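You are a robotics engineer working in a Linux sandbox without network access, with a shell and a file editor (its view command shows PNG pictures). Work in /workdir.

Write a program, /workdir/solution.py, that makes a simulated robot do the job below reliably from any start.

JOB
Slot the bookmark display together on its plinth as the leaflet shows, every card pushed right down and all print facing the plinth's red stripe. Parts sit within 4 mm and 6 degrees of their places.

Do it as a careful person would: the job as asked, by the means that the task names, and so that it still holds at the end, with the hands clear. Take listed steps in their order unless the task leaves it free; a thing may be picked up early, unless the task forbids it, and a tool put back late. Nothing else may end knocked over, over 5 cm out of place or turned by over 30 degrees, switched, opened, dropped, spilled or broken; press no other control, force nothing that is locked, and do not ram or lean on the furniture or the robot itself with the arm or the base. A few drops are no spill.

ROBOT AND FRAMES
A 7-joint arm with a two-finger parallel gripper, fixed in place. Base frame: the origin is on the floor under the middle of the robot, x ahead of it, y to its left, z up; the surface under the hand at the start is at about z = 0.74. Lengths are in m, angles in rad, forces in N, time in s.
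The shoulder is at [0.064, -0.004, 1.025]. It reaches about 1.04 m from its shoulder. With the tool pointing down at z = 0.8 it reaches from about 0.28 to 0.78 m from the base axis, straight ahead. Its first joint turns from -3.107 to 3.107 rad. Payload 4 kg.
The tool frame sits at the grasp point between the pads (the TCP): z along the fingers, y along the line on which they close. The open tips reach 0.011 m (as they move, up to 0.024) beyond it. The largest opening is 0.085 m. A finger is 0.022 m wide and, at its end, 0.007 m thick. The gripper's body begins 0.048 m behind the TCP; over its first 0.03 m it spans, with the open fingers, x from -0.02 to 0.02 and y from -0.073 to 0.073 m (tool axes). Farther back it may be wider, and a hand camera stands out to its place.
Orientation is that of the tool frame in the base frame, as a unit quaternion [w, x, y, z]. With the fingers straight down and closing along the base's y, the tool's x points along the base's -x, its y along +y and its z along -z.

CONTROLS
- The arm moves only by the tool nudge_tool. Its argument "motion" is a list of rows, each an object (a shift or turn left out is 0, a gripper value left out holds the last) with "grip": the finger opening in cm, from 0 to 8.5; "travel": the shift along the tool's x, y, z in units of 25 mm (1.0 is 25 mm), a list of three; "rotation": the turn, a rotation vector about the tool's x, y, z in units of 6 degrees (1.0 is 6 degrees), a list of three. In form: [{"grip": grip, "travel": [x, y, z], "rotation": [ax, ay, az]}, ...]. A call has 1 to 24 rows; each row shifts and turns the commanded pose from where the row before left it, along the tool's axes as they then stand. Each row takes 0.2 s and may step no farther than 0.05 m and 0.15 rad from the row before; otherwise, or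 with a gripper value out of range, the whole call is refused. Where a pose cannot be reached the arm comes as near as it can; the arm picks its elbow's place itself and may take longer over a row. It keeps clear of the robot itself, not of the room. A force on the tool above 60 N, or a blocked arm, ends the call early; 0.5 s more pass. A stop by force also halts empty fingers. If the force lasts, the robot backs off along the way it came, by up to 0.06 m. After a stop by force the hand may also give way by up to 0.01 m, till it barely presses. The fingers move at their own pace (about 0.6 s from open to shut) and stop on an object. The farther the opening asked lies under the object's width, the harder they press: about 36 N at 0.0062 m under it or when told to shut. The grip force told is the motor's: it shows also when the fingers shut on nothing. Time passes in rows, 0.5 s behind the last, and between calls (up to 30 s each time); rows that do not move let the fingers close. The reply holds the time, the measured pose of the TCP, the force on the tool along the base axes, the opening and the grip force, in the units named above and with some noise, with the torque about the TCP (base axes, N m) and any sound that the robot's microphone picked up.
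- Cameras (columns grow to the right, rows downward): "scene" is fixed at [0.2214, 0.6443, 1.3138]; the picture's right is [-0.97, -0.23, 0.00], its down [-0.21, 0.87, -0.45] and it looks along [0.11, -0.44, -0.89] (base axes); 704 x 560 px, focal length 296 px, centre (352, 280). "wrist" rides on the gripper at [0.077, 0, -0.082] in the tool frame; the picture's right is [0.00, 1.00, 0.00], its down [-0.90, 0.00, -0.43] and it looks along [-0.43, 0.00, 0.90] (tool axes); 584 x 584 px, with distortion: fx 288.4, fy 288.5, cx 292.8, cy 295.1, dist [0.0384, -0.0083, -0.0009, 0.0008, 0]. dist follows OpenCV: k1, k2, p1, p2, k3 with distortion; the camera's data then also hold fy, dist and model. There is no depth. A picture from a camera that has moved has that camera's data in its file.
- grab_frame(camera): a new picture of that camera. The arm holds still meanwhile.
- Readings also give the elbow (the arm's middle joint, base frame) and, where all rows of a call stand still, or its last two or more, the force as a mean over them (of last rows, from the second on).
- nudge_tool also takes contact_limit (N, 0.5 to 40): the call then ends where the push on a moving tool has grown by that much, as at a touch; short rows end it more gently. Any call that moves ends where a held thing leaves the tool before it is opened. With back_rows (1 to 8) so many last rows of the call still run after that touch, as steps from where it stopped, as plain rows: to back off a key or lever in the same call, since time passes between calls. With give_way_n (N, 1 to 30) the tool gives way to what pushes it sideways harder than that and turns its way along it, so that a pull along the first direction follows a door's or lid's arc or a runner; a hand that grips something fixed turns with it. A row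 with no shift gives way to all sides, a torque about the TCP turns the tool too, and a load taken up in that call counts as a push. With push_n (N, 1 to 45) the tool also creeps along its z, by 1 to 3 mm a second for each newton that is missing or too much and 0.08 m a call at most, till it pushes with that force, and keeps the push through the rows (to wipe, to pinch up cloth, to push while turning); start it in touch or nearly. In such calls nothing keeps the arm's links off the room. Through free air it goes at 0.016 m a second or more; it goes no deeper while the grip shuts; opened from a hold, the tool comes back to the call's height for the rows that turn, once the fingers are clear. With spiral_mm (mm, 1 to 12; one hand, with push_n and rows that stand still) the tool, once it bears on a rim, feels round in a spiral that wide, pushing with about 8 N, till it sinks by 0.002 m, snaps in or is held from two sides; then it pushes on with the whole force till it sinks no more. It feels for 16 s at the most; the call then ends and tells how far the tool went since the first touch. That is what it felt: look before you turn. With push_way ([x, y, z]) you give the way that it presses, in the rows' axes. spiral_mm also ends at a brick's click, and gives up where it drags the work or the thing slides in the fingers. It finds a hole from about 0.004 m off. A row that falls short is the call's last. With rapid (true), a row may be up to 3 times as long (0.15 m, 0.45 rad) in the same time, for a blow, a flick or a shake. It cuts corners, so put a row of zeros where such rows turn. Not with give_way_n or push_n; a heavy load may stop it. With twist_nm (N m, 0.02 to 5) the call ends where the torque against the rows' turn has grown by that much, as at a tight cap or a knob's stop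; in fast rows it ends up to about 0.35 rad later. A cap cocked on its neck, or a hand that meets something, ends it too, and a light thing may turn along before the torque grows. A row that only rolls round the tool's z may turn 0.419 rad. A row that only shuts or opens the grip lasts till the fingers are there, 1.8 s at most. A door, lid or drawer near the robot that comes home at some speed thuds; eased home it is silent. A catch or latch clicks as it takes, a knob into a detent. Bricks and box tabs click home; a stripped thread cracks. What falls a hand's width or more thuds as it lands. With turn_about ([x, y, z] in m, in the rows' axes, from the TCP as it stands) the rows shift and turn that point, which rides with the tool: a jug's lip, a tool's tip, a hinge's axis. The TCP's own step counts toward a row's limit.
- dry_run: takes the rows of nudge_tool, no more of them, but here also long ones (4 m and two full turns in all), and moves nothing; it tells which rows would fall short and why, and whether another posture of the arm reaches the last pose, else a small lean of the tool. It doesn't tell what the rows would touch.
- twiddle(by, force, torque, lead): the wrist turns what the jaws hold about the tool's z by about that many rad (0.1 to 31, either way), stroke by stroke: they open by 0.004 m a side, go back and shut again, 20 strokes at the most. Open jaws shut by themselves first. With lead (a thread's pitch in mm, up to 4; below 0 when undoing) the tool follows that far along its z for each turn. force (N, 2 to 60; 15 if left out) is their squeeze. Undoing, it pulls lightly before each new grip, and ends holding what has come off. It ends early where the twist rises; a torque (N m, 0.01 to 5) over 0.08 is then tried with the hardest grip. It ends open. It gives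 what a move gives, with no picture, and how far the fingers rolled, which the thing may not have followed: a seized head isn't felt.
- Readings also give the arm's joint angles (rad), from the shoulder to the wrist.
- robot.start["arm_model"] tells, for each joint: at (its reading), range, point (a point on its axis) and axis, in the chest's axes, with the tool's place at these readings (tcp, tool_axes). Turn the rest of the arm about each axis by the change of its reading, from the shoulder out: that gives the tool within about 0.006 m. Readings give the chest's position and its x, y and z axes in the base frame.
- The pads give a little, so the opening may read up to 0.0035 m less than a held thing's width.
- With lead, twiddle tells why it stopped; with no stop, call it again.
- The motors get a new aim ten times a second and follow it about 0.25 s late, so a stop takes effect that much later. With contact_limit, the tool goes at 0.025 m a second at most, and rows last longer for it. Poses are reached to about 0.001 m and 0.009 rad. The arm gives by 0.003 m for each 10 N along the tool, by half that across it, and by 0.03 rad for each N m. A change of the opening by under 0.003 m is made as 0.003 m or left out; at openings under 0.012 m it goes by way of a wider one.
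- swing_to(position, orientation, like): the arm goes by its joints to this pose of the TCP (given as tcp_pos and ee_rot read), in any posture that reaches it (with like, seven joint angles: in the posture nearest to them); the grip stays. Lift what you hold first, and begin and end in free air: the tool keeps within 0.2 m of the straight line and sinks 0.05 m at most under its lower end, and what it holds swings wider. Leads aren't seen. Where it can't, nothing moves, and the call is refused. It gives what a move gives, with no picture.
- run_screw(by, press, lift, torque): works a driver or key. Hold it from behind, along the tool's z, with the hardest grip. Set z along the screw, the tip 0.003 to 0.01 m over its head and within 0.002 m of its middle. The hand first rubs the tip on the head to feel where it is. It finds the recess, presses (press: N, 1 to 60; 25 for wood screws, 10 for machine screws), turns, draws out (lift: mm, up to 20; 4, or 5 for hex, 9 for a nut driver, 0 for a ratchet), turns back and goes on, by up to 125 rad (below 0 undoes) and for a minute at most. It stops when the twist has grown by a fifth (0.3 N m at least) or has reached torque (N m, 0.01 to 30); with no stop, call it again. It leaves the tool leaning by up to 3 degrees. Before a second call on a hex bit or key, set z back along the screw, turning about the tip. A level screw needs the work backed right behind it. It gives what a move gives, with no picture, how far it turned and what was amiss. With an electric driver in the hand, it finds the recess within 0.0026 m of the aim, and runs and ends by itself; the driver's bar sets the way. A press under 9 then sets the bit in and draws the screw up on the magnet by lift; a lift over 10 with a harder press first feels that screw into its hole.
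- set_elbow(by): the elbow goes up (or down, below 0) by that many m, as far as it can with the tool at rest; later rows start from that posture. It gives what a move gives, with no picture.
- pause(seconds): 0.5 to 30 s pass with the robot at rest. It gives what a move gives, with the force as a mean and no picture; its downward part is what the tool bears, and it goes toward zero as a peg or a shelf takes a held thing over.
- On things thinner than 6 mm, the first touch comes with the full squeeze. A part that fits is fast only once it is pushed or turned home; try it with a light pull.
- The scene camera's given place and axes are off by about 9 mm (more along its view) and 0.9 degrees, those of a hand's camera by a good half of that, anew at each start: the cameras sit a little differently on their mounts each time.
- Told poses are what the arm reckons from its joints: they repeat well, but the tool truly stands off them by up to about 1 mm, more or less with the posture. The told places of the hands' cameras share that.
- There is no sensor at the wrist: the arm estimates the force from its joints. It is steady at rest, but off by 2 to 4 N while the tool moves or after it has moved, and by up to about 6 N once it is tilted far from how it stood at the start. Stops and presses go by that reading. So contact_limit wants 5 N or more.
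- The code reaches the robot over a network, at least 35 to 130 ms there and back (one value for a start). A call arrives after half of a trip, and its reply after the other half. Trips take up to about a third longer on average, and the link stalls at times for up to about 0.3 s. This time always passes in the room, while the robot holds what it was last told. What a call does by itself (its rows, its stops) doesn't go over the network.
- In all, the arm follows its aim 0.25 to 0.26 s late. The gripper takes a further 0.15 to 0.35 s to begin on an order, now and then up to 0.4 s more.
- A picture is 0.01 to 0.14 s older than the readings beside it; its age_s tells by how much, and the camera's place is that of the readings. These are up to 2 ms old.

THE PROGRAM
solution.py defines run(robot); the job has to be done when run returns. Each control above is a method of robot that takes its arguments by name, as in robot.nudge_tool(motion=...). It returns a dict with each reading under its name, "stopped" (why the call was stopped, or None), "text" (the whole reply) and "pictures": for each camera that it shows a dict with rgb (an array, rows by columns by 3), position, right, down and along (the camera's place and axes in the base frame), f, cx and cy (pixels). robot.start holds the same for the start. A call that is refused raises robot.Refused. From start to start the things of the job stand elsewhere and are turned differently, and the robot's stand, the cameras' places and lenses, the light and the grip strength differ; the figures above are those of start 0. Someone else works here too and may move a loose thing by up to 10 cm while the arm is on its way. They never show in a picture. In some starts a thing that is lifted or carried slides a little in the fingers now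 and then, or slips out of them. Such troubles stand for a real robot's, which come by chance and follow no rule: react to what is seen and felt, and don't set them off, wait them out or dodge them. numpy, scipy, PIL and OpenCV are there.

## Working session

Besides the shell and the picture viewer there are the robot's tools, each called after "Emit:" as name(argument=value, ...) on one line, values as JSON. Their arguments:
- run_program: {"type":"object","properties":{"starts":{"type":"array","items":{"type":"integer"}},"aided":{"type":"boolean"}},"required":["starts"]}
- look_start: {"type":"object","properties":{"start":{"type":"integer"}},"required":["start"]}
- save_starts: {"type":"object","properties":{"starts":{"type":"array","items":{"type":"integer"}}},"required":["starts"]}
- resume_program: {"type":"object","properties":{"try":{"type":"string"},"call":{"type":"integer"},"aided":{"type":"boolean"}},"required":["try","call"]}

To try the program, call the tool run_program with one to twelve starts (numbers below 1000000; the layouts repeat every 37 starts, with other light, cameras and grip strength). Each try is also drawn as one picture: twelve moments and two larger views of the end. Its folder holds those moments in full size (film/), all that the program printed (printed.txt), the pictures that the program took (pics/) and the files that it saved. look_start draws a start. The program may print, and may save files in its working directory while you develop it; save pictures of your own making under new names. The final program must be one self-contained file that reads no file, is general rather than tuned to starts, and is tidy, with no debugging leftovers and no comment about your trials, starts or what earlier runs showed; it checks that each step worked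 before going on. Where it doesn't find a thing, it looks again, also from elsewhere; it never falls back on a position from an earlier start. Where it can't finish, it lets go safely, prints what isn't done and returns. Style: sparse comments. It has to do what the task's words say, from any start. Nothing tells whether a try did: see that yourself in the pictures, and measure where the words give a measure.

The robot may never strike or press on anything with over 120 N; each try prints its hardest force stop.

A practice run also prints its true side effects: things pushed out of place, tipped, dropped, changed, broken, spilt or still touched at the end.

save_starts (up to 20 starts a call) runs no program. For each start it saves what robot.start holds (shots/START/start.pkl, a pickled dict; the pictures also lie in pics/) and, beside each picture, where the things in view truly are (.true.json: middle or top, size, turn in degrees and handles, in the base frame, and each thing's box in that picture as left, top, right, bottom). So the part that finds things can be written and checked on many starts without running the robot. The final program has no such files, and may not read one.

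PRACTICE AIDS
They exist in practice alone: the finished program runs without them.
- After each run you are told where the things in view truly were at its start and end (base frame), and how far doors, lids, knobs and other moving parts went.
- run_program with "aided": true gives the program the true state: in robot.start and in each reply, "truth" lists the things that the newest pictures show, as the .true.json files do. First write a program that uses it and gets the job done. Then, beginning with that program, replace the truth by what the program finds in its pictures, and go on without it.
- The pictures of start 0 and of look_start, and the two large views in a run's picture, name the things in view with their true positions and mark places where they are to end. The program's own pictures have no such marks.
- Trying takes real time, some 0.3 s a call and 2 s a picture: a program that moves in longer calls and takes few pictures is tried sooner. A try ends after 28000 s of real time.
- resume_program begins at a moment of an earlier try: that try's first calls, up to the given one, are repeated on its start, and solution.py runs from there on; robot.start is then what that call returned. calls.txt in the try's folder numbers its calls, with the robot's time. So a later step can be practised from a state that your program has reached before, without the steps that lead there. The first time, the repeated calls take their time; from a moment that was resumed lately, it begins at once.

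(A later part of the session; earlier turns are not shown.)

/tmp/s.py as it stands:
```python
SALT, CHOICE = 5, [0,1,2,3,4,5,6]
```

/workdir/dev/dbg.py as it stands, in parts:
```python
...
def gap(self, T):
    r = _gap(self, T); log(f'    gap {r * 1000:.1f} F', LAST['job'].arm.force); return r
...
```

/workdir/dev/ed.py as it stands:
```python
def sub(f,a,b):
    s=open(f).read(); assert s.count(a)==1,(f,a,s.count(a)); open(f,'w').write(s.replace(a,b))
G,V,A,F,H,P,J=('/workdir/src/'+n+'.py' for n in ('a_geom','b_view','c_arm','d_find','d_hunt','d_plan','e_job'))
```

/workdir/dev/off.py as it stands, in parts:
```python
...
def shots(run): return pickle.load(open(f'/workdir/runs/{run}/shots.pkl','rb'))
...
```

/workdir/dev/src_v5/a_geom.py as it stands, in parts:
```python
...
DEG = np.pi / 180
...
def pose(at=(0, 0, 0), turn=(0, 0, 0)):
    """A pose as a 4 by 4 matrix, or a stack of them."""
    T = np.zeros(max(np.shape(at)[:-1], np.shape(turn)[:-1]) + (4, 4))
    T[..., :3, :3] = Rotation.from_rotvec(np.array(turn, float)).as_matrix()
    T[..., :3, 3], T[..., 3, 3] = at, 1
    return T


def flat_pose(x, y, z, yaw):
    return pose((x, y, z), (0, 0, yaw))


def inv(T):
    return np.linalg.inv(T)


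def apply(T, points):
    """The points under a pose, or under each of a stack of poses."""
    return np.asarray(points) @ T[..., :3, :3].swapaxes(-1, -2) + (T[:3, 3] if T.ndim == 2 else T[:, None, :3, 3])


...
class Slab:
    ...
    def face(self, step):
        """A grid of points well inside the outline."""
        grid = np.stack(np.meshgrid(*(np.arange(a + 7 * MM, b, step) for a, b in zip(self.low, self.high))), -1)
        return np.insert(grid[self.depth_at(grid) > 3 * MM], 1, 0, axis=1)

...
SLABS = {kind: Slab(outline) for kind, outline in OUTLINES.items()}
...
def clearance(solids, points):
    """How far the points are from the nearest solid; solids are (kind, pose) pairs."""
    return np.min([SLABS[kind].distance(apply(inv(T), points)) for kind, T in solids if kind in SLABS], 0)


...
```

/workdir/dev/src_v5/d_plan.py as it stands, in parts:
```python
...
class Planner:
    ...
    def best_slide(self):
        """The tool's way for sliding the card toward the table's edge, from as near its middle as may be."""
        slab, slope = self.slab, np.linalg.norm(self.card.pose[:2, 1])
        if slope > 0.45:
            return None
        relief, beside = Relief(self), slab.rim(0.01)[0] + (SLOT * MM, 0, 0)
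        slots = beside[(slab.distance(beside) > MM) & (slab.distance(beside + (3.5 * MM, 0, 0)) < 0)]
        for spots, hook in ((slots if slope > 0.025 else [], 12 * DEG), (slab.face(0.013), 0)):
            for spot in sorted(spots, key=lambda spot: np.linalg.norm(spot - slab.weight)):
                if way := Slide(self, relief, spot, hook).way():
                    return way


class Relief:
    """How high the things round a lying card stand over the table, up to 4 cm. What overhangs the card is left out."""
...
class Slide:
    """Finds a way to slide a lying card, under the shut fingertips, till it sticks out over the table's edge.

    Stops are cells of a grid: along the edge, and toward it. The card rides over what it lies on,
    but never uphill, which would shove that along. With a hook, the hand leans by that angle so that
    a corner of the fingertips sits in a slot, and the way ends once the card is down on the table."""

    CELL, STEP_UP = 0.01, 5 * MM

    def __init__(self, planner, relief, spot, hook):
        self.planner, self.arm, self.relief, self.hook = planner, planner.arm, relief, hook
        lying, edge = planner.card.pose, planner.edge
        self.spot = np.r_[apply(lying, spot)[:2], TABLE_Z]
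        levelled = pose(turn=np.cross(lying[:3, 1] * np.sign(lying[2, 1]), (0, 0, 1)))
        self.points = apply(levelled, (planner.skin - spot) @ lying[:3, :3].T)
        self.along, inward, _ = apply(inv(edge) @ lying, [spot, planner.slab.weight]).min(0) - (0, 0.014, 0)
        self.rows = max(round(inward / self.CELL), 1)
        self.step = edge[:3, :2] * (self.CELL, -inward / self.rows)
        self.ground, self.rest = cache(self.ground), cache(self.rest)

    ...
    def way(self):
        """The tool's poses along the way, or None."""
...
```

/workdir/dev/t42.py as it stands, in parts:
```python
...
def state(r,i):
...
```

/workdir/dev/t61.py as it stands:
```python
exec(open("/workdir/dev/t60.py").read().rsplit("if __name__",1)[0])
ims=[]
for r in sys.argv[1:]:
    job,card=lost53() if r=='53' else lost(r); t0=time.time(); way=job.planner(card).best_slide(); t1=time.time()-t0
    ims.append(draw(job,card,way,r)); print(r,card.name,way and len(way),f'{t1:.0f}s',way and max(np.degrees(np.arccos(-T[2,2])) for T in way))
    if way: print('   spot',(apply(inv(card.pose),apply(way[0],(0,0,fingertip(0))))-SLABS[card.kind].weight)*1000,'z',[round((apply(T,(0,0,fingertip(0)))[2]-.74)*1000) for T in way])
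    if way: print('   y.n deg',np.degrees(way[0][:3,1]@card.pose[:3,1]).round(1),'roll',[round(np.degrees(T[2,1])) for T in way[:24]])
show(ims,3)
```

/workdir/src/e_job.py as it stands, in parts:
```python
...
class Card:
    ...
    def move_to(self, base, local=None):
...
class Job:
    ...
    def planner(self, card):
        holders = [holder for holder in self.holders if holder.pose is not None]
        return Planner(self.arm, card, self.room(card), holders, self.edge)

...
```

View /workdir/runs/076_start9/film.png

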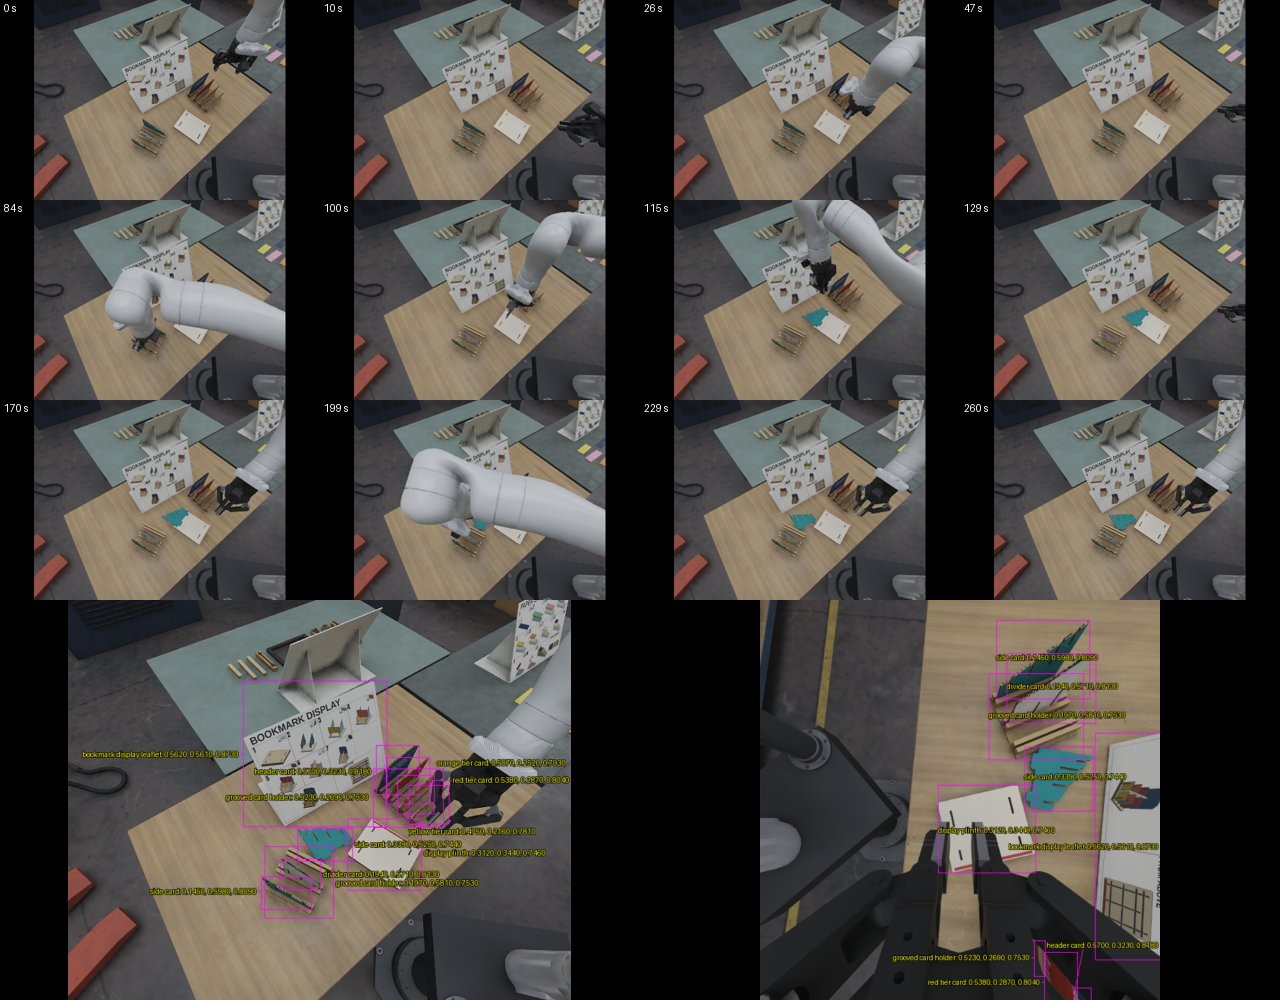

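```bash
cd /workdir; python3 - <<'E'
exec(open('/workdir/dev/ed.py').read())
sub(P,'''        for spots, hook in ((slots if slope > 0.025 else [], 12 * DEG), (slab.face(0.013), 0)):
            for spot in sorted(spots, key=lambda spot: np.linalg.norm(spot - slab.weight)):
                if way := Slide(self, relief, spot, hook).way():
''','''        for size, (spots, hook) in product((1, 0.8, 0.6), ((slots if slope > 0.025 else [], 12 * DEG), (slab.face(0.013), 0))):
            for spot in sorted(spots, key=lambda spot: np.linalg.norm(spot - slab.weight)):
                if way := Slide(self, relief, spot, hook, size).way():
''')
sub(P,'''and the way ends once the card is down on the table."""''','''and the way ends once the card is down on the table.
    With a size under 1 the card counts as that much smaller, so as to brush through a tight gap."""''')
sub(P,'''relief, spot, hook):
        self.planner''','''relief, spot, hook, size):
        self.planner''')
sub(P,'''        self.points = apply(levelled, (planner.skin - spot) @ lying[:3, :3].T)
''','''        skin = size * planner.skin + (1 - size) * planner.slab.weight
        self.points = apply(levelled, (skin - spot) @ lying[:3, :3].T)
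''')
E
cat dev/t60.py | head -40; ./mk; python3 dev/t61.py 076_start9; ls -t v | head -3
```

```text
exec(open("/workdir/dev/t51.py").read().rsplit("if __name__",1)[0])
import json
def picview(run,n,ref):
    d=json.load(open(f'/workdir/runs/{run}/pics/{n:03d}_wrist.json')); d['rgb']=cv2.imread(f'/workdir/runs/{run}/pics/{n:03d}_wrist.png')[:,:,::-1]
    v=View(d,inv(ref['told'])@ref['tool'],OPEN); v.mount=ref['mount']; return v
def lost53():
    r='055_start53'; S=shots(r); i=[i for i,s in enumerate(S) if s['tag'].startswith('watch<sight<carry')][0]
    job,card,S=state(r,i); job.edge=S[i]['edge']
    f='/tmp/lost_53.pkl'
    if not os.path.exists(f):
        vs=[picview('054_start53',n,S[i]) for n in (55,57,60,62,65,67,70)]
        job.take_stock(vs); room=job.room(card)
        fit=max((Fit(vs,card.parts,T,(4*MM,)*3+(0.03,)*3,(0.01,)*3+(0.1,)*3,room) for T in hunt(vs,card.kind,room,np.array([.5,.35,.75]),0.08,[card.pose])),key=lambda f:(f.share-.45)*f.count)
        print(fit.share,fit.count)
        pickle.dump((fit.pose,[b.pose for b in (job.plinth,*job.holders,job.leaflet)]),open(f,'wb'))
    card.pose,B=pickle.load(open(f,'rb'))
    for b,T in zip((job.plinth,*job.holders,job.leaflet),B): b.stand_at(T)
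    return job,card
if __name__=='__main__':
    job,card=lost53(); print(card.middle*1000,card.pose[:3,1])
    P=job.planner(card); s=Slide(P)
    for heading in job.arm.azimuth(s.spot) + np.array([0, -45, 45, -90, 90, -135, 135,180]) * DEG:
        descent = [s.tool((0, 0), heading, above) for above in np.arange(0.2, 0.005, -0.01)]
        print(np.degrees(heading).round(), P.margins(np.array(descent), 0).min()*1000)
    for j in range(3,-8,-1): print(' '.join(f"{'d' if s.state((i,j))[0] else 'p'}{s.state((i,j))[1]*1000:5.1f}" for i in range(-14,3)))
    show([draw(job,card,None,'53')],1)
076_start9 side card 1 77 33s 6.000000000000086
   spot [  8.36  -0.15 -42.08] z [8, 7, 7, 6, 5, 5, 5, 5, 5, 5, 5, 6, 6, 6, 6, 6, 6, 6, 6, 6, 6, 7, 7, 7, 7, 7, 7, 7, 7, 5, 5, 4, 4, 4, 4, 4, 4, 4, 4, 4, 4, 4, 4, 4, 4, 4, 4, 4, 4, 4, 4, 4, 4, 4, 4, 4, 4, 4, 4, 4, 4, 4, 4, 4, 4, 4, 4, 4, 4, 4, 4, 4, 4, 4, 4, 4, 4]
   y.n deg 3.8 roll [0, 0, 0, 0, 0, 0, 0, 0, 0, 0, 0, 0, 0, 0, 0, 0, 0, 0, 0, 0, 0, 0, 0, 0]
m.png
m2.png
m1.png
```

View /workdir/v/m.png

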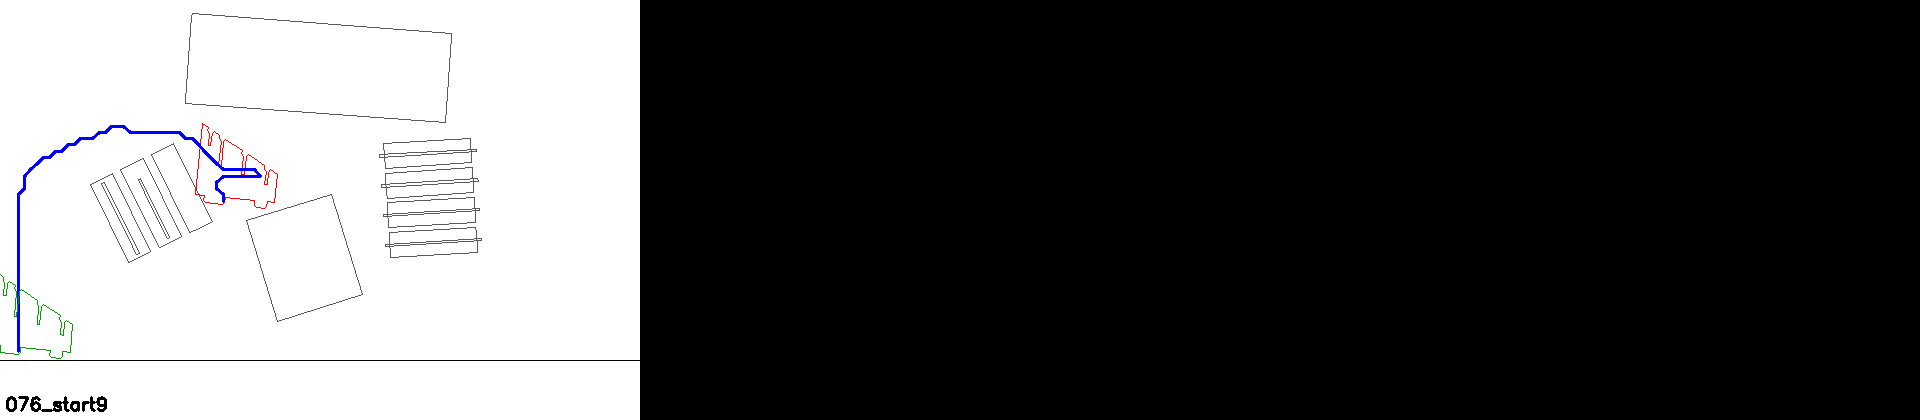

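```bash
cd /workdir; for f in 3 4 5 6 7 8 9 10 11; do echo "== e$f"; sed -n '3,16p' dev/e$f.py | cut -c1-170; done; cat dev/t42.py | head -30; cat dev/t51.py | head -50
```

```text
== e3
    T={}
    for t in robot.start['truth']: T.setdefault(t['name'],[]).append(t)
    sc=robot.start['pictures']['scene']
    al=np.array(sc['along']); 
    def like(p,head):
        az=np.arctan2(p[1],p[0]-0.06); return [az,0.7,0,1.2,0,1.24,(head-az+np.pi)%(2*np.pi)-np.pi]
    for name,dz,off in [('side card',0.025,0.01),('divider card',0.035,0.015),('yellow tier card',0.022,0.02),('orange tier card',0.034,0.02),('red tier card',0.045,0.02)
        t=T[name][0]; c=np.array(t['centre']); head=np.radians(t['yaw']+(90 if t['size'][0]<0.01 else 0))
        ex=np.array([np.cos(head),np.sin(head),0])
        g=c+[0,0,dz]+off*ex; R=down(head)
        up=g+[0,0,0.09]
        a.go(np.array([*(up[:2]*0.90),1.0]),R)
        a.go(up,R,grip=0.028)
        a.go(g,R,step=0.02); a.shot(tag='open')
== e4
    a=Arm(robot)
    P=np.array([0.407,0.468,0.752]); head=np.radians(44)
    R=down(head); p=P+[0,0,0.10]-R[:,0]*0.03
    a.swing(p+[0,0,0.1],R,like=[0.9,0.7,0,1.2,0,1.24,0]); a.go(p,R)
    def cp():
        pic=a.shot(); return np.array(pic['position']),np.array([pic['right'],pic['down'],pic['along']]).T
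    p0,A0=cp()
    def mv(t=(0,0,0),r=(0,0,0),n=1,z=0,**k):
        rows=[{'travel':[x/25/n for x in t],'rotation':[x/6/n for x in r]}]*n+[{}]*z
        o=robot.nudge_tool(motion=rows,**k); p1,A1=cp()
        print(t,r,n,z,'| tcp',R.T@(np.array(o['tcp_pos'])-p)*1000,'| cam',R.T@(p1-p0)*1000,R.T@np.degrees(Rot.from_matrix(A1@A0.T).as_rotvec()),o['wrist_force'],o['time']
    mv();mv();mv(z=5)
    for k in range(5): mv((0,.2,0))
    for k in range(6): mv((0,-.2,0))
== e5
    a=Arm(robot)
    P=np.array([0.407,0.468,0.752]); head=np.radians(44)
    R=down(head); p=P+[0,0,0.10]-R[:,0]*0.03
    a.swing(p+[0,0,0.1],R,like=[0.9,0.7,0,1.2,0,1.24,0]); a.go(p,R)
    out=[]
    def row(t,r): return {'travel':[x/25 for x in t],'rotation':[x/6 for x in r]}
    def mv(tag,rows):
        o=robot.nudge_tool(motion=rows)
        pic=a.shot(); A=np.array([pic['right'],pic['down'],pic['along']]).T
        if not out: out.append(A)
        rv=R.T@np.degrees(Rot.from_matrix(A@out[0].T).as_rotvec())
        print(tag,'|',R.T@(np.array(o['tcp_pos'])-p)*1000,rv)
    mv('0',[{}])
    for amp,n in [(3,1),(1.5,4),(3,8)]:
== e6
    t=T['display'][0]; P=flat_pose(*t['centre'][:2],0.752,t['yaw']*DEG); az=a.azimuth(P[:3,3])
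    a.grip(0.028)
    views=[]
    out=np.array([np.cos(az),np.sin(az),0])
    for hd,pitch,off,h in [(0,35,-0.26,0.26),(0,0,-0.03,0.2),(-110,0,-0.04,0.17),(110,0,-0.04,0.17)]:
        G=pointing_down(P[:3,3]+[0,0,h],az+hd*DEG); G=G@pose((off,0,0))@pose(turn=(0,pitch*DEG,0))
        a.travel(G,0.93); print(a.reading['joint angles'],a.joints(G,0),a.reading['time']); views.append(a.look())
    a.mount,P,share=calibrate(views,P,[]); print('mount',p6(a.mount),'plinth',p6(P),share)
    for v in views:
        Q,s,n=fit_plinth(v,P); print(p6(inv(P)@Q),s,n)
    return a,T,P
def run(robot):
    a,T,P=setup(robot)
    t=T['side'][0]; C=flat_pose(*t['centre'][:2],0.757,(t['yaw']+90)*DEG)
== e7
    a=Arm(robot)
    C=a.tool
    a.look('ref')
    for h in (0.03,0.06,0.09,0.12,0.15):
        a.move(a.within_reach(shifted(C,(0,0,h)),0.02),step=0.01); a.look('up')
    save()
== e8
    t=T['display'][0]; P=flat_pose(*t['centre'][:2],0.752,t['yaw']*DEG); az=a.azimuth(P[:3,3])
    a.grip(0.028)
    views=[]
    for hd,pitch,off,h in [(0,35,-0.26,0.26),(0,0,-0.03,0.2),(-110,0,-0.04,0.17),(110,0,-0.04,0.17)]:
        G=pointing_down(P[:3,3]+[0,0,h],az+hd*DEG); G=G@pose((off,0,0))@pose(turn=(0,pitch*DEG,0))
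        a.travel(G,0.93); views.append(a.look())
    a.mount,P,share=calibrate(views,P,[]); print('mount',p6(a.mount),'plinth',p6(P),share)
    return a,T,P
def run(robot):
    logged(robot,0)
    a,T,P=setup(robot)
    t=T['side'][0]; C=flat_pose(*t['centre'][:2],0.757,(t['yaw']+90)*DEG)
    G=pointing_down((0.010,0,0.076),0)
    a.travel(shifted(C@G,(0,0,0.06)),0.95); a.move(C@G,contact_limit=8); a.grip(0); a.look('ref')
== e9
    t=T['display'][0]; P=flat_pose(*t['centre'][:2],0.752,t['yaw']*DEG); az=a.azimuth(P[:3,3])
    a.grip(0.028)
    views=[]
    for hd,pitch,off,h in [(0,35,-0.26,0.26),(0,0,-0.03,0.2),(-110,0,-0.04,0.17),(110,0,-0.04,0.17)]:
        G=pointing_down(P[:3,3]+[0,0,h],az+hd*DEG); G=G@pose((off,0,0))@pose(turn=(0,pitch*DEG,0))
        a.travel(G,0.93); views.append(a.look('cal'))
    a.mount,P,share=calibrate(views,P,[]); print('mount',p6(a.mount),'plinth',p6(P),share)
    return a,T,P
def oblique(a,target,dist=0.30,pitch=25,hd=0):
    az=a.azimuth(target)
    R=pointing_down((0,0,0),az+hd*DEG,(pitch+25.5)*DEG)
    cam=R@pose((0.0764,0,-0.0794),(0,-25.5*DEG,0))
    R[:3,3]=np.array(target)-cam[:3,2]*dist-cam[:3,3]
    return R
== e10
    r=_mv(self,*t,**k); print('      err',p6(inv(t[-1])@self.tool),r, 'slack',round(self.slack(t[-1]),3)); return r
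Arm.move=mv
_sw=Arm.swing
def sw(self,T,s):
    r=_sw(self,T,s); print('      swerr',p6(inv(T)@self.tool),r); return r
Arm.swing=sw
def setup(robot):
    a=Arm(robot); T=truth(robot)
    t=T['display'][0]; P=flat_pose(*t['centre'][:2],0.752,t['yaw']*DEG); az=a.azimuth(P[:3,3])
    a.grip(0.028)
    views=[]
    for hd,pitch,off,h in [(0,35,-0.26,0.26),(0,0,-0.03,0.2),(-110,0,-0.04,0.17),(110,0,-0.04,0.17)]:
        G=pointing_down(P[:3,3]+[0,0,h],az+hd*DEG); G=G@pose((off,0,0))@pose(turn=(0,pitch*DEG,0))
        a.travel(G,0.93); views.append(a.look('cal'))
== e11
def run(robot):
    logged(robot,0)
    try: go(robot)
    finally: save()
def go(robot):
    a=Arm(robot); T=truth(robot); sc=robot.start['pictures']['scene']; az0=a.azimuth(T['display'][0]['centre']) if 'display' in T else 0.8
    a.grip(0.014)
    ov=[]
    for d in (25,0,-25):
        a.travel(overview(a,az0+d*DEG),0.99)
        if d==25: a.settle()
        ov.append(a.look('overview'))
        for k,v in truth(robot,LAST['truth']).items():
            if len(v)>=len(T.get(k,[])): T[k]=v
exec(open('/workdir/dev/off.py').read())
class R: pass
def state(r,i):
    S=shots(r); s=S[i]
    robot=R(); robot.start=pickle.load(open(f"/workdir/shots/{int(r.split('start')[1])%37}/start.pkl",'rb'))
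    job=Job(robot); job.arm.mount=s['mount']; job.plinth.stand_at(s['plinth'])
    for h,T in zip(job.holders,s['holders']): h.stand_at(T)
    if s['leaflet'] is not None: job.leaflet.stand_at(s['leaflet'])
    for c,(k,T,_),(b,local) in zip(job.cards,s['cards'],s['bases']):
        c.move_to(None if b is None else (job.plinth,*job.holders)[b],local); c.pose=T
    return job,[c for c in job.cards if c.name==s['card']][0],S
if __name__=='__main__':
    r=sys.argv[1]; S=shots(r); idx=[i for i,s in enumerate(S) if s['tag'].startswith('rescue')]; print(idx)
    job,card,S=state(r,idx[1]); P=job.planner(card)
    for h in job.holders:
        for a in h.free_grooves():
            for f in (0,np.pi):
                S0=h.pose@flat_pose(0,a,0,f); print(a,f,[round(P.margins(S0@pointing_down(card.grip,hd),OPEN)*1000,1) for hd in (0,np.pi)])
    show([label(bgr(view(S[i])),i) for i in (idx[0]-1,idx[0],idx[1]-2,idx[1],idx[1]+1,idx[2]-2)],3,0.75)
exec(open('/workdir/dev/t42.py').read().split("if __name__")[0])
import os
def lost(r):
    """The job with the card as the last seek found it."""
    S=shots(r); job,card,S=state(r,len(S)-1)
    W=[view(s) for s in S if s['tag'].startswith('crossview')][:2]
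    job.edge=table_edge(W,job.arm.azimuth(job.plinth.pose[:3,3]))
    vs=[view(s) for s in S if 'look_round' in s['tag']][-3:]+[view(s) for s in S if 'wide_views' in s['tag']][-4:]
    f=f'/tmp/lost_{r}.pkl'
    if not os.path.exists(f):
        job.take_stock(vs); room=job.room(card)
        fit=max((Fit(vs,card.parts,T,(4*MM,)*3+(0.03,)*3,(0.01,)*3+(0.1,)*3,room) for T in hunt(vs,card.kind,room,card.middle,0.08,[card.pose])),key=lambda f:(f.share-.45)*f.count)
        pickle.dump((fit.pose,[b.pose for b in (job.plinth,*job.holders,job.leaflet)]),open(f,'wb'))
    card.pose,B=pickle.load(open(f,'rb'))
    for b,T in zip((job.plinth,*job.holders,job.leaflet),B): b.stand_at(T)
    return job,card
def draw(job,card,way,title):
    im=np.full((420,640,3),255,np.uint8); E=inv(job.edge)
    def px(p): q=apply(E,p); return np.int32(np.c_[320+q[:,0]*620,360-q[:,1]*620])
    cv2.line(im,(0,360),(640,360),(0,0,0))
    for k,T in job.room(card):
        if k in SLABS:
            p=np.vstack([SLABS[k].hull+(0,s*SLABS[k].half,0) for s in(-1,1)]); cv2.polylines(im,[cv2.convexHull(px(apply(T,p)))],True,(90,90,90))
    cv2.polylines(im,[px(apply(card.pose,card.corners))],True,(0,0,255))
    if way:
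        tips=np.array([apply(T,(0,0,fingertip(0))) for T in way]); cv2.polylines(im,[px(tips)],False,(255,0,0),2)
        cv2.polylines(im,[px(apply(card.pose,card.corners)+tips[-1]-tips[0])],True,(0,160,0))
    cv2.putText(im,title,(5,410),0,0.6,(0,0,0),2); return im
if __name__=='__main__':
    ims=[]
    for r in sys.argv[1:]:
        job,card=lost(r); t0=time.time(); way=Slide(job.planner(card)).way(); t1=time.time()-t0
        ims.append(draw(job,card,way,r)); print(r,card.name,way and len(way),f'{t1:.0f}s',way and max(np.degrees(np.arccos(-T[2,2])) for T in way))
        if way:
            n=card.pose[:3,1]*np.sign(card.pose[2,1]); w=apply(card.pose,SLABS[card.kind].weight)
            card.pose=pose(np.r_[apply(way[-1],(0,0,fingertip(0)))[:2],0.742],np.cross(n,(0,0,1)))@shifted(card.pose,-w)
            t0=time.time(); g=job.planner(card).best_grasp()
            print('   grasp',g and (round(g.cost,1),np.degrees(np.arcsin(g.approach[1,2])).round(),job.arm.posture(card.pose@g.approach)),f'{time.time()-t0:.0f}s')
    show(ims,2)
```

```bash
cd /workdir; cat > dev/t80.py <<'E'
exec(open("/workdir/dev/t51.py").read().rsplit("if __name__",1)[0])
rng=np.random.default_rng(1); ims=[]; from collections import Counter; C=Counter()
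for r in sys.argv[1:]:
    S=shots(r); i=[i for i,s in enumerate(S) if s['tag'].startswith('watch<lift')][0]
    job,card,S=state(r,i); job.edge=S[i]['edge']; card.move_to(None)
    n=0; out=[]
    while n<6:
        a=rng.uniform(0,2*np.pi); d=rng.uniform(0.1,0.19)
        c=job.plinth.pose[:2,3]+d*np.array([np.cos(a),np.sin(a)])
        card.pose=flat_pose(*c,0.742,rng.uniform(0,6.28))@pose(turn=(np.pi/2,0,0))@pose(-SLABS[card.kind].weight)
        P=job.planner(card)
        if clearance(P.room,apply(card.pose,P.skin)).min()<0 or apply(inv(job.edge),np.r_[c,.74])[1]<0.03: continue
        if job.leaflet.pose is not None and apply(inv(job.leaflet.pose),np.r_[c,.74])[1]>0: continue
        n+=1; rel=Relief(P); spots=sorted(P.slab.face(0.013),key=lambda s:np.linalg.norm(s-P.slab.weight))[::7]
        got=next((size for size in (1,0.8,0.6) if any(Slide(P,rel,s,0,size).way() for s in spots)),None)
        C[got]+=1; out.append(got)
    print(r,out,flush=True)
print(C)
E
timeout 560 python3 dev/t80.py $(ls runs | grep '^075')
```

```text
075_start54 [1, 1, 1, 1, 1, 1]
075_start55 [1, 1, 1, 1, 1, 1]
```

```bash
cd /workdir; cp dev/src_v5/d_plan.py src/d_plan.py; echo "SALT, CHOICE = 11, [0,1,2,3,4,5,6]" > /tmp/s.py; ./mk dev/inject.py /tmp/s.py; python3 -c "import solution"
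```

```text
(no output)
```

Emit:
run_program(starts=[1,2,4,5,6,10,11,13,16,21,27,33], aided=true)

```text
start 1: the program ran to its end; ended at 509 s after 237 calls; force stops 0; side effects: none; picture: runs/090_start1/film.png
truly, at the start (base frame, m): display plinth middle [0.34, 0.463, 0.746], turned -25.0 degrees; yellow tier card middle [0.431, 0.254, 0.781], turned -50.0 degrees; orange tier card middle [0.467, 0.285, 0.793], turned -50.0 degrees; red tier card middle [0.504, 0.316, 0.804], turned -50.0 degrees; header card middle [0.54, 0.347, 0.818], turned -50.0 degrees; side card middle [0.173, 0.546, 0.809], turned -48.0 degrees; side card middle [0.099, 0.627, 0.809], turned -48.0 degrees; divider card middle [0.128, 0.58, 0.813], turned -48.0 degrees; grooved card holder middle [0.486, 0.301, 0.753], turned -50.0 degrees; bookmark display leaflet middle [0.532, 0.61, 0.873], turned -54.0 degrees; grooved card holder middle [0.136, 0.587, 0.753], turned 42.0 degrees
truly, at the end (base frame, m): display plinth middle [0.34, 0.463, 0.746], turned -25.0 degrees; yellow tier card middle [0.319, 0.419, 0.787], turned -25.0 degrees; orange tier card middle [0.335, 0.454, 0.799], turned -25.0 degrees; red tier card middle [0.352, 0.489, 0.81], turned -25.0 degrees; header card middle [0.54, 0.346, 0.818], turned -50.0 degrees; side card middle [0.395, 0.436, 0.804], turned -25.0 degrees; side card middle [0.283, 0.489, 0.804], turned -25.0 degrees; divider card middle [0.335, 0.453, 0.819], turned -25.0 degrees; grooved card holder middle [0.137, 0.588, 0.753], turned 41.0 degrees; bookmark display leaflet middle [0.532, 0.61, 0.873], turned -54.0 degrees; grooved card holder middle [0.485, 0.3, 0.753], turned -50.0 degrees
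DROP divider ['carry', 'fetch', 'place'] t 294.2 [0.3252, 0.4794, 1.0298] call 157
  plan cost 0.0 open 0.013 pitch 0 at [-27.2   0.   97.8] 25s
  stand divider calls 193-209 36s base 1 
Not done: (test ends here) recovered. Still to slot in: divider, header.
t 508.5 calls 234

start 2: the program ran to its end; ended at 450 s after 169 calls; force stops 0; side effects: none; picture: runs/090_start2/film.png
truly, at the start (base frame, m): display plinth middle [0.381, 0.47, 0.746], turned 102.0 degrees; yellow tier card middle [0.461, 0.172, 0.781], turned -47.0 degrees; orange tier card middle [0.496, 0.205, 0.793], turned -47.0 degrees; red tier card middle [0.531, 0.238, 0.804], turned -47.0 degrees; header card middle [0.566, 0.27, 0.818], turned -47.0 degrees; side card middle [0.222, 0.537, 0.809], turned -35.0 degrees; side card middle [0.133, 0.6, 0.809], turned -35.0 degrees; divider card middle [0.172, 0.56, 0.813], turned -35.0 degrees; grooved card holder middle [0.178, 0.568, 0.753], turned 55.0 degrees
truly, at the end (base frame, m): display plinth middle [0.381, 0.469, 0.746], turned 101.0 degrees; yellow tier card middle [0.461, 0.172, 0.781], turned -47.0 degrees; orange tier card middle [0.496, 0.205, 0.793], turned -47.0 degrees; red tier card middle [0.531, 0.238, 0.804], turned -47.0 degrees; header card middle [0.566, 0.27, 0.818], turned -47.0 degrees; side card middle [0.369, 0.53, 0.804], turned 101.0 degrees; side card middle [0.393, 0.409, 0.804], turned 101.0 degrees; divider card middle [0.173, 0.56, 0.813], turned -35.0 degrees; grooved card holder middle [0.513, 0.221, 0.753], turned -47.0 degrees; bookmark display leaflet middle [0.661, 0.555, 0.873], turned -39.0 degrees
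DROP side card 2 ['carry', 'fetch', 'place'] t 144.6 [0.2224, 0.5594, 0.998] call 62
  plan none 7s
  slide side card 2 calls 84-96 45s base None 
  plan cost 3.0 open 0.026 pitch -33 at [ 8.2  8.5 84.8] 16s
  stand side card 2 calls 124-140 32s base 1 
Not done: (test ends here) recovered. Still to slot in: side card 2, yellow tier, orange tier, red tier, divider, header.
t 450.2 calls 166

start 4: the program ran to its end; ended at 471 s after 171 calls; force stops 0; side effects: none; picture: runs/090_start4/film.png
truly, at the start (base frame, m): display plinth middle [0.406, 0.48, 0.746], turned -149.0 degrees; yellow tier card middle [0.524, 0.257, 0.781], turned -20.0 degrees; orange tier card middle [0.54, 0.302, 0.793], turned -20.0 degrees; red tier card middle [0.557, 0.347, 0.804], turned -20.0 degrees; header card middle [0.574, 0.392, 0.818], turned -20.0 degrees; side card middle [0.231, 0.559, 0.809], turned -57.0 degrees; side card middle [0.171, 0.651, 0.809], turned -57.0 degrees; divider card middle [0.193, 0.6, 0.813], turned -57.0 degrees; grooved card holder middle [0.201, 0.605, 0.753], turned 33.0 degrees
truly, at the end (base frame, m): display plinth middle [0.406, 0.479, 0.746], turned -149.0 degrees; yellow tier card middle [0.524, 0.257, 0.781], turned -20.0 degrees; orange tier card middle [0.54, 0.302, 0.793], turned -20.0 degrees; red tier card middle [0.557, 0.347, 0.804], turned -20.0 degrees; header card middle [0.573, 0.39, 0.818], turned -20.0 degrees; side card middle [0.353, 0.448, 0.804], turned -149.0 degrees; side card middle [0.459, 0.511, 0.804], turned -149.0 degrees; divider card middle [0.193, 0.597, 0.813], turned -57.0 degrees; grooved card holder middle [0.201, 0.603, 0.753], turned 33.0 degrees; grooved card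 holder middle [0.549, 0.324, 0.753], turned -20.0 degrees; bookmark display leaflet middle [0.634, 0.659, 0.873], turned -58.0 degrees
DROP side card 2 ['carry', 'fetch', 'place'] t 135.0 [0.48, 0.5148, 1.0026] call 59
  stop ['release', 'place', 'place_once'] None call 61
  plan cost 2.4 open 0.013 pitch 0 at [-51.2   0.   -4.7] 10s
  stand side card 2 calls 92-108 27s base None 
  plan cost 0.5 open 0.013 pitch 0 at [-33.2   0.   56.7] 15s
  stand side card 2 calls 133-145 30s base 1 
Not done: (test ends here) recovered. Still to slot in: side card 2, yellow tier, orange tier, red tier, divider, header.
t 470.9 calls 170

start 5: the program ran to its end; ended at 257 s after 100 calls; force stops 0; side effects: none; picture: runs/090_start5/film.png
truly, at the start (base frame, m): display plinth middle [0.461, 0.4, 0.746], turned -154.0 degrees; yellow tier card middle [0.613, 0.186, 0.781], turned -15.0 degrees; orange tier card middle [0.625, 0.232, 0.793], turned -15.0 degrees; red tier card middle [0.637, 0.279, 0.804], turned -15.0 degrees; header card middle [0.65, 0.325, 0.818], turned -15.0 degrees; side card middle [0.319, 0.482, 0.809], turned -68.0 degrees; side card middle [0.278, 0.584, 0.809], turned -68.0 degrees; divider card middle [0.289, 0.529, 0.813], turned -68.0 degrees; grooved card holder middle [0.631, 0.256, 0.753], turned -15.0 degrees; grooved card holder middle [0.298, 0.533, 0.753], turned 22.0 degrees; bookmark display leaflet middle [0.678, 0.592, 0.873], turned -55.0 degrees
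truly, at the end (base frame, m): display plinth middle [0.461, 0.399, 0.746], turned -154.0 degrees; yellow tier card middle [0.613, 0.186, 0.781], turned -15.0 degrees; orange tier card middle [0.625, 0.232, 0.793], turned -15.0 degrees; red tier card middle [0.637, 0.279, 0.804], turned -15.0 degrees; header card middle [0.65, 0.325, 0.818], turned -15.0 degrees; side card middle [0.405, 0.373, 0.804], turned -154.0 degrees; side card middle [0.517, 0.427, 0.804], turned -154.0 degrees; divider card middle [0.289, 0.53, 0.813], turned -68.0 degrees; grooved card holder middle [0.298, 0.533, 0.753], turned 22.0 degrees; bookmark display leaflet middle [0.678, 0.592, 0.873], turned -55.0 degrees; grooved card holder middle [0.631, 0.256, 0.753], turned -15.0 degrees
DROP side card 2 ['carry', 'fetch', 'place'] t 138.8 [0.3089, 0.5789, 0.9973] call 60
Not done: (test ends here) recovered. Still to slot in: side card 2, yellow tier, orange tier, red tier, divider, header.
t 256.6 calls 100

start 6: the program ran to its end; ended at 524 s after 184 calls; force stops 0; side effects: none; picture: runs/090_start6/film.png
truly, at the start (base frame, m): display plinth middle [0.386, 0.363, 0.746], turned -178.0 degrees; yellow tier card middle [0.492, 0.091, 0.781], turned -38.0 degrees; orange tier card middle [0.522, 0.129, 0.793], turned -38.0 degrees; red tier card middle [0.551, 0.166, 0.804], turned -38.0 degrees; header card middle [0.581, 0.204, 0.818], turned -38.0 degrees; side card middle [0.256, 0.489, 0.809], turned -23.0 degrees; side card middle [0.155, 0.533, 0.809], turned -23.0 degrees; divider card middle [0.202, 0.502, 0.813], turned -23.0 degrees; grooved card holder middle [0.206, 0.511, 0.753], turned 67.0 degrees
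truly, at the end (base frame, m): display plinth middle [0.397, 0.352, 0.746], turned -179.0 degrees; yellow tier card middle [0.492, 0.091, 0.781], turned -38.0 degrees; orange tier card middle [0.522, 0.129, 0.793], turned -38.0 degrees; red tier card middle [0.551, 0.166, 0.804], turned -38.0 degrees; header card middle [0.581, 0.204, 0.818], turned -38.0 degrees; side card middle [0.335, 0.352, 0.804], turned -179.0 degrees; side card middle [0.459, 0.353, 0.804], turned -179.0 degrees; divider card middle [0.204, 0.503, 0.813], turned -25.0 degrees; grooved card holder middle [0.208, 0.512, 0.753], turned 65.0 degrees; bookmark display leaflet middle [0.62, 0.544, 0.873], turned -66.0 degrees; grooved card holder middle [0.537, 0.148, 0.753], turned -38.0 degrees
DROP side card 2 ['carry', 'fetch', 'place'] t 146.2 [0.4671, 0.355, 0.9988] call 62
  plan none 14s
  slide side card 2 calls 78-96 65s base None 
  plan none 12s
  slide side card 2 calls 111-121 54s base None 
  plan cost 5.5 open 0.02 pitch -24 at [ 36.4   5.9 103.4] 8s
  stand side card 2 calls 146-158 29s base 1 
Not done: (test ends here) recovered. Still to slot in: side card 2, yellow tier, orange tier, red tier, divider, header.
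t 524.3 calls 184

start 10: the program ran to its end; ended at 623 s after 277 calls; force stops 0; side effects: none; picture: runs/090_start10/film.png
truly, at the start (base frame, m): display plinth middle [0.441, 0.499, 0.746], turned 16.0 degrees; yellow tier card middle [0.486, 0.252, 0.781], turned -47.0 degrees; orange tier card middle [0.521, 0.284, 0.793], turned -47.0 degrees; red tier card middle [0.557, 0.317, 0.804], turned -47.0 degrees; header card middle [0.592, 0.349, 0.818], turned -47.0 degrees; side card middle [0.264, 0.562, 0.809], turned -59.0 degrees; side card middle [0.208, 0.656, 0.809], turned -59.0 degrees; divider card middle [0.227, 0.604, 0.813], turned -59.0 degrees; grooved card holder middle [0.236, 0.609, 0.753], turned 31.0 degrees
truly, at the end (base frame, m): display plinth middle [0.443, 0.501, 0.746], turned 16.0 degrees; yellow tier card middle [0.456, 0.455, 0.787], turned 16.0 degrees; orange tier card middle [0.445, 0.493, 0.799], turned 16.0 degrees; red tier card middle [0.435, 0.529, 0.81], turned 16.0 degrees; header card middle [0.593, 0.348, 0.818], turned -48.0 degrees; side card middle [0.503, 0.518, 0.804], turned 16.0 degrees; side card middle [0.383, 0.484, 0.804], turned 16.0 degrees; divider card middle [0.446, 0.492, 0.819], turned 16.0 degrees; grooved card holder middle [0.236, 0.61, 0.753], turned 30.0 degrees; grooved card holder middle [0.54, 0.299, 0.753], turned -48.0 degrees; bookmark display leaflet middle [0.562, 0.751, 0.873], turned -53.0 degrees
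DROP divider ['carry', 'fetch', 'place'] t 302.3 [0.2639, 0.6042, 1.0298] call 157
  stop ['release', 'place', 'place_once'] None call 159
  plan cost 5.0 open 0.022 pitch 24 at [44.4 -7.1 46.9] 8s
  stand divider calls 189-205 28s base None 
  stop ['look_round', 'seek', 'place'] None call 213
  plan cost 0.4 open 0.013 pitch 0 at [ 25.8   0.  129.8] 11s
  stand divider calls 234-248 20s base 1 
Not done: (test ends here) recovered. Still to slot in: divider, header.
t 622.7 calls 273

start 11: the program ran to its end; ended at 259 s after 86 calls; force stops 0; side effects: none; picture: runs/090_start11/film.png
truly, at the start (base frame, m): display plinth middle [0.44, 0.423, 0.746], turned 63.0 degrees; yellow tier card middle [0.501, 0.203, 0.781], turned -53.0 degrees; orange tier card middle [0.539, 0.231, 0.793], turned -53.0 degrees; red tier card middle [0.578, 0.26, 0.804], turned -53.0 degrees; header card middle [0.616, 0.289, 0.818], turned -53.0 degrees; side card middle [0.29, 0.564, 0.809], turned -77.0 degrees; side card middle [0.265, 0.672, 0.809], turned -77.0 degrees; divider card middle [0.268, 0.616, 0.813], turned -77.0 degrees; grooved card holder middle [0.278, 0.618, 0.753], turned 13.0 degrees
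truly, at the end (base frame, m): display plinth middle [0.437, 0.421, 0.746], turned 64.0 degrees; yellow tier card middle [0.501, 0.203, 0.781], turned -53.0 degrees; orange tier card middle [0.539, 0.231, 0.793], turned -53.0 degrees; red tier card middle [0.578, 0.26, 0.804], turned -53.0 degrees; header card middle [0.616, 0.289, 0.818], turned -53.0 degrees; side card middle [0.464, 0.476, 0.804], turned 64.0 degrees; side card middle [0.265, 0.672, 0.809], turned -77.0 degrees; divider card middle [0.268, 0.616, 0.813], turned -77.0 degrees; grooved card holder middle [0.559, 0.246, 0.753], turned -53.0 degrees; bookmark display leaflet middle [0.615, 0.651, 0.873], turned -46.0 degrees; grooved card holder middle [0.277, 0.618, 0.753], turned 13.0 degrees
DROP side card 1 ['carry', 'fetch', 'place'] t 94.3 [0.2979, 0.5659, 0.9982] call 36
  feel side card 1
Not done: (test ends here) recovered. Still to slot in: side card 1, side card 2, yellow tier, orange tier, red tier, divider, header.
t 258.8 calls 86

start 13: the program ran to its end; ended at 661 s after 267 calls; force stops 0; side effects: none; picture: runs/090_start13/film.png
truly, at the start (base frame, m): display plinth middle [0.373, 0.494, 0.746], turned -47.0 degrees; yellow tier card middle [0.548, 0.326, 0.781], turned -24.0 degrees; orange tier card middle [0.568, 0.37, 0.793], turned -24.0 degrees; red tier card middle [0.588, 0.414, 0.804], turned -24.0 degrees; header card middle [0.607, 0.458, 0.818], turned -24.0 degrees; side card middle [0.225, 0.564, 0.809], turned -69.0 degrees; side card middle [0.185, 0.667, 0.809], turned -69.0 degrees; divider card middle [0.196, 0.612, 0.813], turned -69.0 degrees; grooved card holder middle [0.578, 0.392, 0.753], turned -24.0 degrees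; bookmark display leaflet middle [0.663, 0.644, 0.873], turned -48.0 degrees
truly, at the end (base frame, m): display plinth middle [0.373, 0.494, 0.746], turned -47.0 degrees; yellow tier card middle [0.339, 0.461, 0.787], turned -47.0 degrees; orange tier card middle [0.367, 0.488, 0.799], turned -47.0 degrees; red tier card middle [0.394, 0.514, 0.81], turned -47.0 degrees; header card middle [0.606, 0.456, 0.818], turned -24.0 degrees; side card middle [0.416, 0.448, 0.804], turned -47.0 degrees; side card middle [0.331, 0.539, 0.804], turned -47.0 degrees; divider card middle [0.367, 0.487, 0.819], turned -46.0 degrees; grooved card holder middle [0.577, 0.391, 0.753], turned -24.0 degrees; bookmark display leaflet middle [0.663, 0.644, 0.873], turned -48.0 degrees; grooved card holder middle [0.206, 0.613, 0.753], turned 22.0 degrees
DROP divider ['carry', 'fetch', 'place'] t 330.6 [0.2353, 0.6064, 1.0312] call 158
  plan cost 0.3 open 0.013 pitch 0 at [-57.8   0.   46.6] 16s
  stand divider calls 190-206 30s base None 
  plan cost 0.0 open 0.013 pitch 0 at [-27.2   0.   97.8] 7s
  stand divider calls 231-241 24s base 1 
Not done: (test ends here) recovered. Still to slot in: divider, header.
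t 660.6 calls 266

start 16: the program did not end by itself; ended at 213 s after 108 calls; force stops 0; side effects: cd middle is still touched; picture: runs/090_start16/film.png
truly, at the start (base frame, m): display plinth middle [0.427, 0.398, 0.746], turned -34.0 degrees; yellow tier card middle [0.498, 0.204, 0.781], turned -66.0 degrees; orange tier card middle [0.542, 0.223, 0.793], turned -66.0 degrees; red tier card middle [0.586, 0.242, 0.804], turned -66.0 degrees; header card middle [0.63, 0.262, 0.818], turned -66.0 degrees; side card middle [0.261, 0.555, 0.809], turned -35.0 degrees; side card middle [0.171, 0.618, 0.809], turned -35.0 degrees; divider card middle [0.211, 0.578, 0.813], turned -35.0 degrees; grooved card holder middle [0.564, 0.233, 0.753], turned -66.0 degrees; bookmark display leaflet middle [0.623, 0.513, 0.873], turned -47.0 degrees
truly, at the end (base frame, m): display plinth middle [0.427, 0.397, 0.746], turned -34.0 degrees; yellow tier card middle [0.4, 0.358, 0.787], turned -34.0 degrees; orange tier card middle [0.434, 0.407, 0.962], turned -35.0 degrees; red tier card middle [0.585, 0.242, 0.804], turned -66.0 degrees; header card middle [0.629, 0.261, 0.818], turned -66.0 degrees; side card middle [0.478, 0.363, 0.804], turned -34.0 degrees; side card middle [0.376, 0.432, 0.804], turned -34.0 degrees; divider card middle [0.21, 0.578, 0.813], turned -35.0 degrees; bookmark display leaflet middle [0.623, 0.513, 0.873], turned -47.0 degrees; grooved card holder middle [0.563, 0.232, 0.753], turned -66.0 degrees; grooved card holder middle [0.216, 0.586, 0.753], turned 55.0 degrees

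start 21: the program ran to its end; ended at 433 s after 179 calls; force stops 0; side effects: none; picture: runs/090_start21/film.png
truly, at the start (base frame, m): display plinth middle [0.46, 0.324, 0.746], turned 73.0 degrees; yellow tier card middle [0.493, 0.083, 0.781], turned -72.0 degrees; orange tier card middle [0.538, 0.098, 0.793], turned -72.0 degrees; red tier card middle [0.584, 0.113, 0.804], turned -72.0 degrees; header card middle [0.629, 0.128, 0.818], turned -72.0 degrees; side card middle [0.289, 0.407, 0.809], turned -50.0 degrees; side card middle [0.218, 0.491, 0.809], turned -50.0 degrees; divider card middle [0.246, 0.442, 0.813], turned -50.0 degrees; grooved card holder middle [0.254, 0.449, 0.753], turned 40.0 degrees
truly, at the end (base frame, m): display plinth middle [0.459, 0.321, 0.746], turned 74.0 degrees; yellow tier card middle [0.493, 0.083, 0.781], turned -72.0 degrees; orange tier card middle [0.538, 0.098, 0.793], turned -72.0 degrees; red tier card middle [0.584, 0.113, 0.804], turned -72.0 degrees; header card middle [0.629, 0.128, 0.818], turned -72.0 degrees; side card middle [0.476, 0.38, 0.804], turned 74.0 degrees; side card middle [0.443, 0.262, 0.804], turned 74.0 degrees; divider card middle [0.248, 0.439, 0.813], turned -49.0 degrees; grooved card holder middle [0.561, 0.106, 0.753], turned -72.0 degrees; bookmark display leaflet middle [0.655, 0.476, 0.873], turned -49.0 degrees; grooved card holder middle [0.256, 0.445, 0.753], turned 41.0 degrees
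DROP side card 2 ['carry', 'fetch', 'place'] t 143.4 [0.2237, 0.4942, 0.9976] call 62
  plan cost 3.6 open 0.013 pitch 0 at [ 57.5   0.  107.1] 6s
  stand side card 2 calls 88-100 21s base 1 
DROP side card 2 ['carry', 'fetch', 'place'] t 268.2 [0.3679, 0.3352, 0.9978] call 112
  plan cost 5.4 open 0.018 pitch 24 at [-0.5 -8.6 89.3] 18s
  stand side card 2 calls 138-150 20s base 1 
  feel side card 2
Not done: (test ends here) recovered. Still to slot in: side card 2, yellow tier, orange tier, red tier, divider, header.
t 433.5 calls 179

start 27: the program ran to its end; ended at 597 s after 226 calls; force stops 0; side effects: none; picture: runs/090_start27/film.png
truly, at the start (base frame, m): display plinth middle [0.488, 0.399, 0.746], turned -34.0 degrees; yellow tier card middle [0.597, 0.24, 0.781], turned -61.0 degrees; orange tier card middle [0.639, 0.264, 0.793], turned -61.0 degrees; red tier card middle [0.681, 0.287, 0.804], turned -61.0 degrees; header card middle [0.723, 0.31, 0.818], turned -61.0 degrees; side card middle [0.333, 0.564, 0.809], turned -18.0 degrees; side card middle [0.228, 0.597, 0.809], turned -18.0 degrees; divider card middle [0.277, 0.571, 0.813], turned -18.0 degrees; grooved card holder middle [0.28, 0.58, 0.753], turned 72.0 degrees
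truly, at the end (base frame, m): display plinth middle [0.487, 0.399, 0.746], turned -34.0 degrees; yellow tier card middle [0.461, 0.359, 0.787], turned -34.0 degrees; orange tier card middle [0.637, 0.266, 0.793], turned -61.0 degrees; red tier card middle [0.679, 0.29, 0.804], turned -61.0 degrees; header card middle [0.721, 0.313, 0.818], turned -61.0 degrees; side card middle [0.539, 0.364, 0.804], turned -34.0 degrees; side card middle [0.436, 0.434, 0.804], turned -34.0 degrees; divider card middle [0.276, 0.571, 0.813], turned -18.0 degrees; grooved card holder middle [0.659, 0.276, 0.753], turned -61.0 degrees; grooved card holder middle [0.279, 0.581, 0.753], turned 72.0 degrees
DROP yellow tier ['carry', 'fetch', 'place'] t 178.8 [0.4707, 0.3757, 0.9717] call 85
  stop ['look_round', 'seek', 'place'] None call 109
  plan none 8s
  slide yellow tier calls 112-124 48s base None 
  plan cost 4.5 open 0.024 pitch 33 at [-78.   -7.7   8.2] 55s
  stand yellow tier calls 149-161 27s base None 
  plan cost 1.2 open 0.013 pitch 0 at [-66.2   0.   65.2] 6s
  stand yellow tier calls 186-198 26s base 2 
Not done: (test ends here) recovered. Still to slot in: yellow tier, orange tier, red tier, divider, header.
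t 597.4 calls 224

start 33: the program ran to its end; ended at 494 s after 216 calls; force stops 0; side effects: none; picture: runs/090_start33/film.png
truly, at the start (base frame, m): display plinth middle [0.395, 0.381, 0.746], turned -31.0 degrees; yellow tier card middle [0.529, 0.188, 0.781], turned -36.0 degrees; orange tier card middle [0.557, 0.227, 0.793], turned -36.0 degrees; red tier card middle [0.585, 0.266, 0.804], turned -36.0 degrees; header card middle [0.613, 0.305, 0.818], turned -36.0 degrees; side card middle [0.227, 0.508, 0.809], turned -74.0 degrees; side card middle [0.197, 0.614, 0.809], turned -74.0 degrees; divider card middle [0.202, 0.559, 0.813], turned -74.0 degrees; grooved card holder middle [0.571, 0.246, 0.753], turned -36.0 degrees
truly, at the end (base frame, m): display plinth middle [0.395, 0.381, 0.746], turned -31.0 degrees; yellow tier card middle [0.37, 0.34, 0.787], turned -31.0 degrees; orange tier card middle [0.391, 0.373, 0.799], turned -31.0 degrees; red tier card middle [0.41, 0.406, 0.81], turned -31.0 degrees; header card middle [0.613, 0.307, 0.818], turned -35.0 degrees; side card middle [0.448, 0.35, 0.804], turned -31.0 degrees; side card middle [0.342, 0.412, 0.804], turned -31.0 degrees; divider card middle [0.201, 0.558, 0.813], turned -73.0 degrees; grooved card holder middle [0.572, 0.248, 0.753], turned -35.0 degrees; grooved card holder middle [0.211, 0.56, 0.753], turned 17.0 degrees; bookmark display leaflet middle [0.621, 0.587, 0.873], turned -44.0 degrees
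  no lift side card 2 call 62
DROP red tier ['carry', 'fetch', 'place'] t 285.3 [0.4199, 0.4234, 1.0239] call 147
  plan cost 0.2 open 0.013 pitch 0 at [-20.    0.  109.6] 38s
  stand red tier calls 179-191 19s base 1 
Not done: (test ends here) recovered. Still to slot in: red tier, divider, header.
t 494.2 calls 216
```

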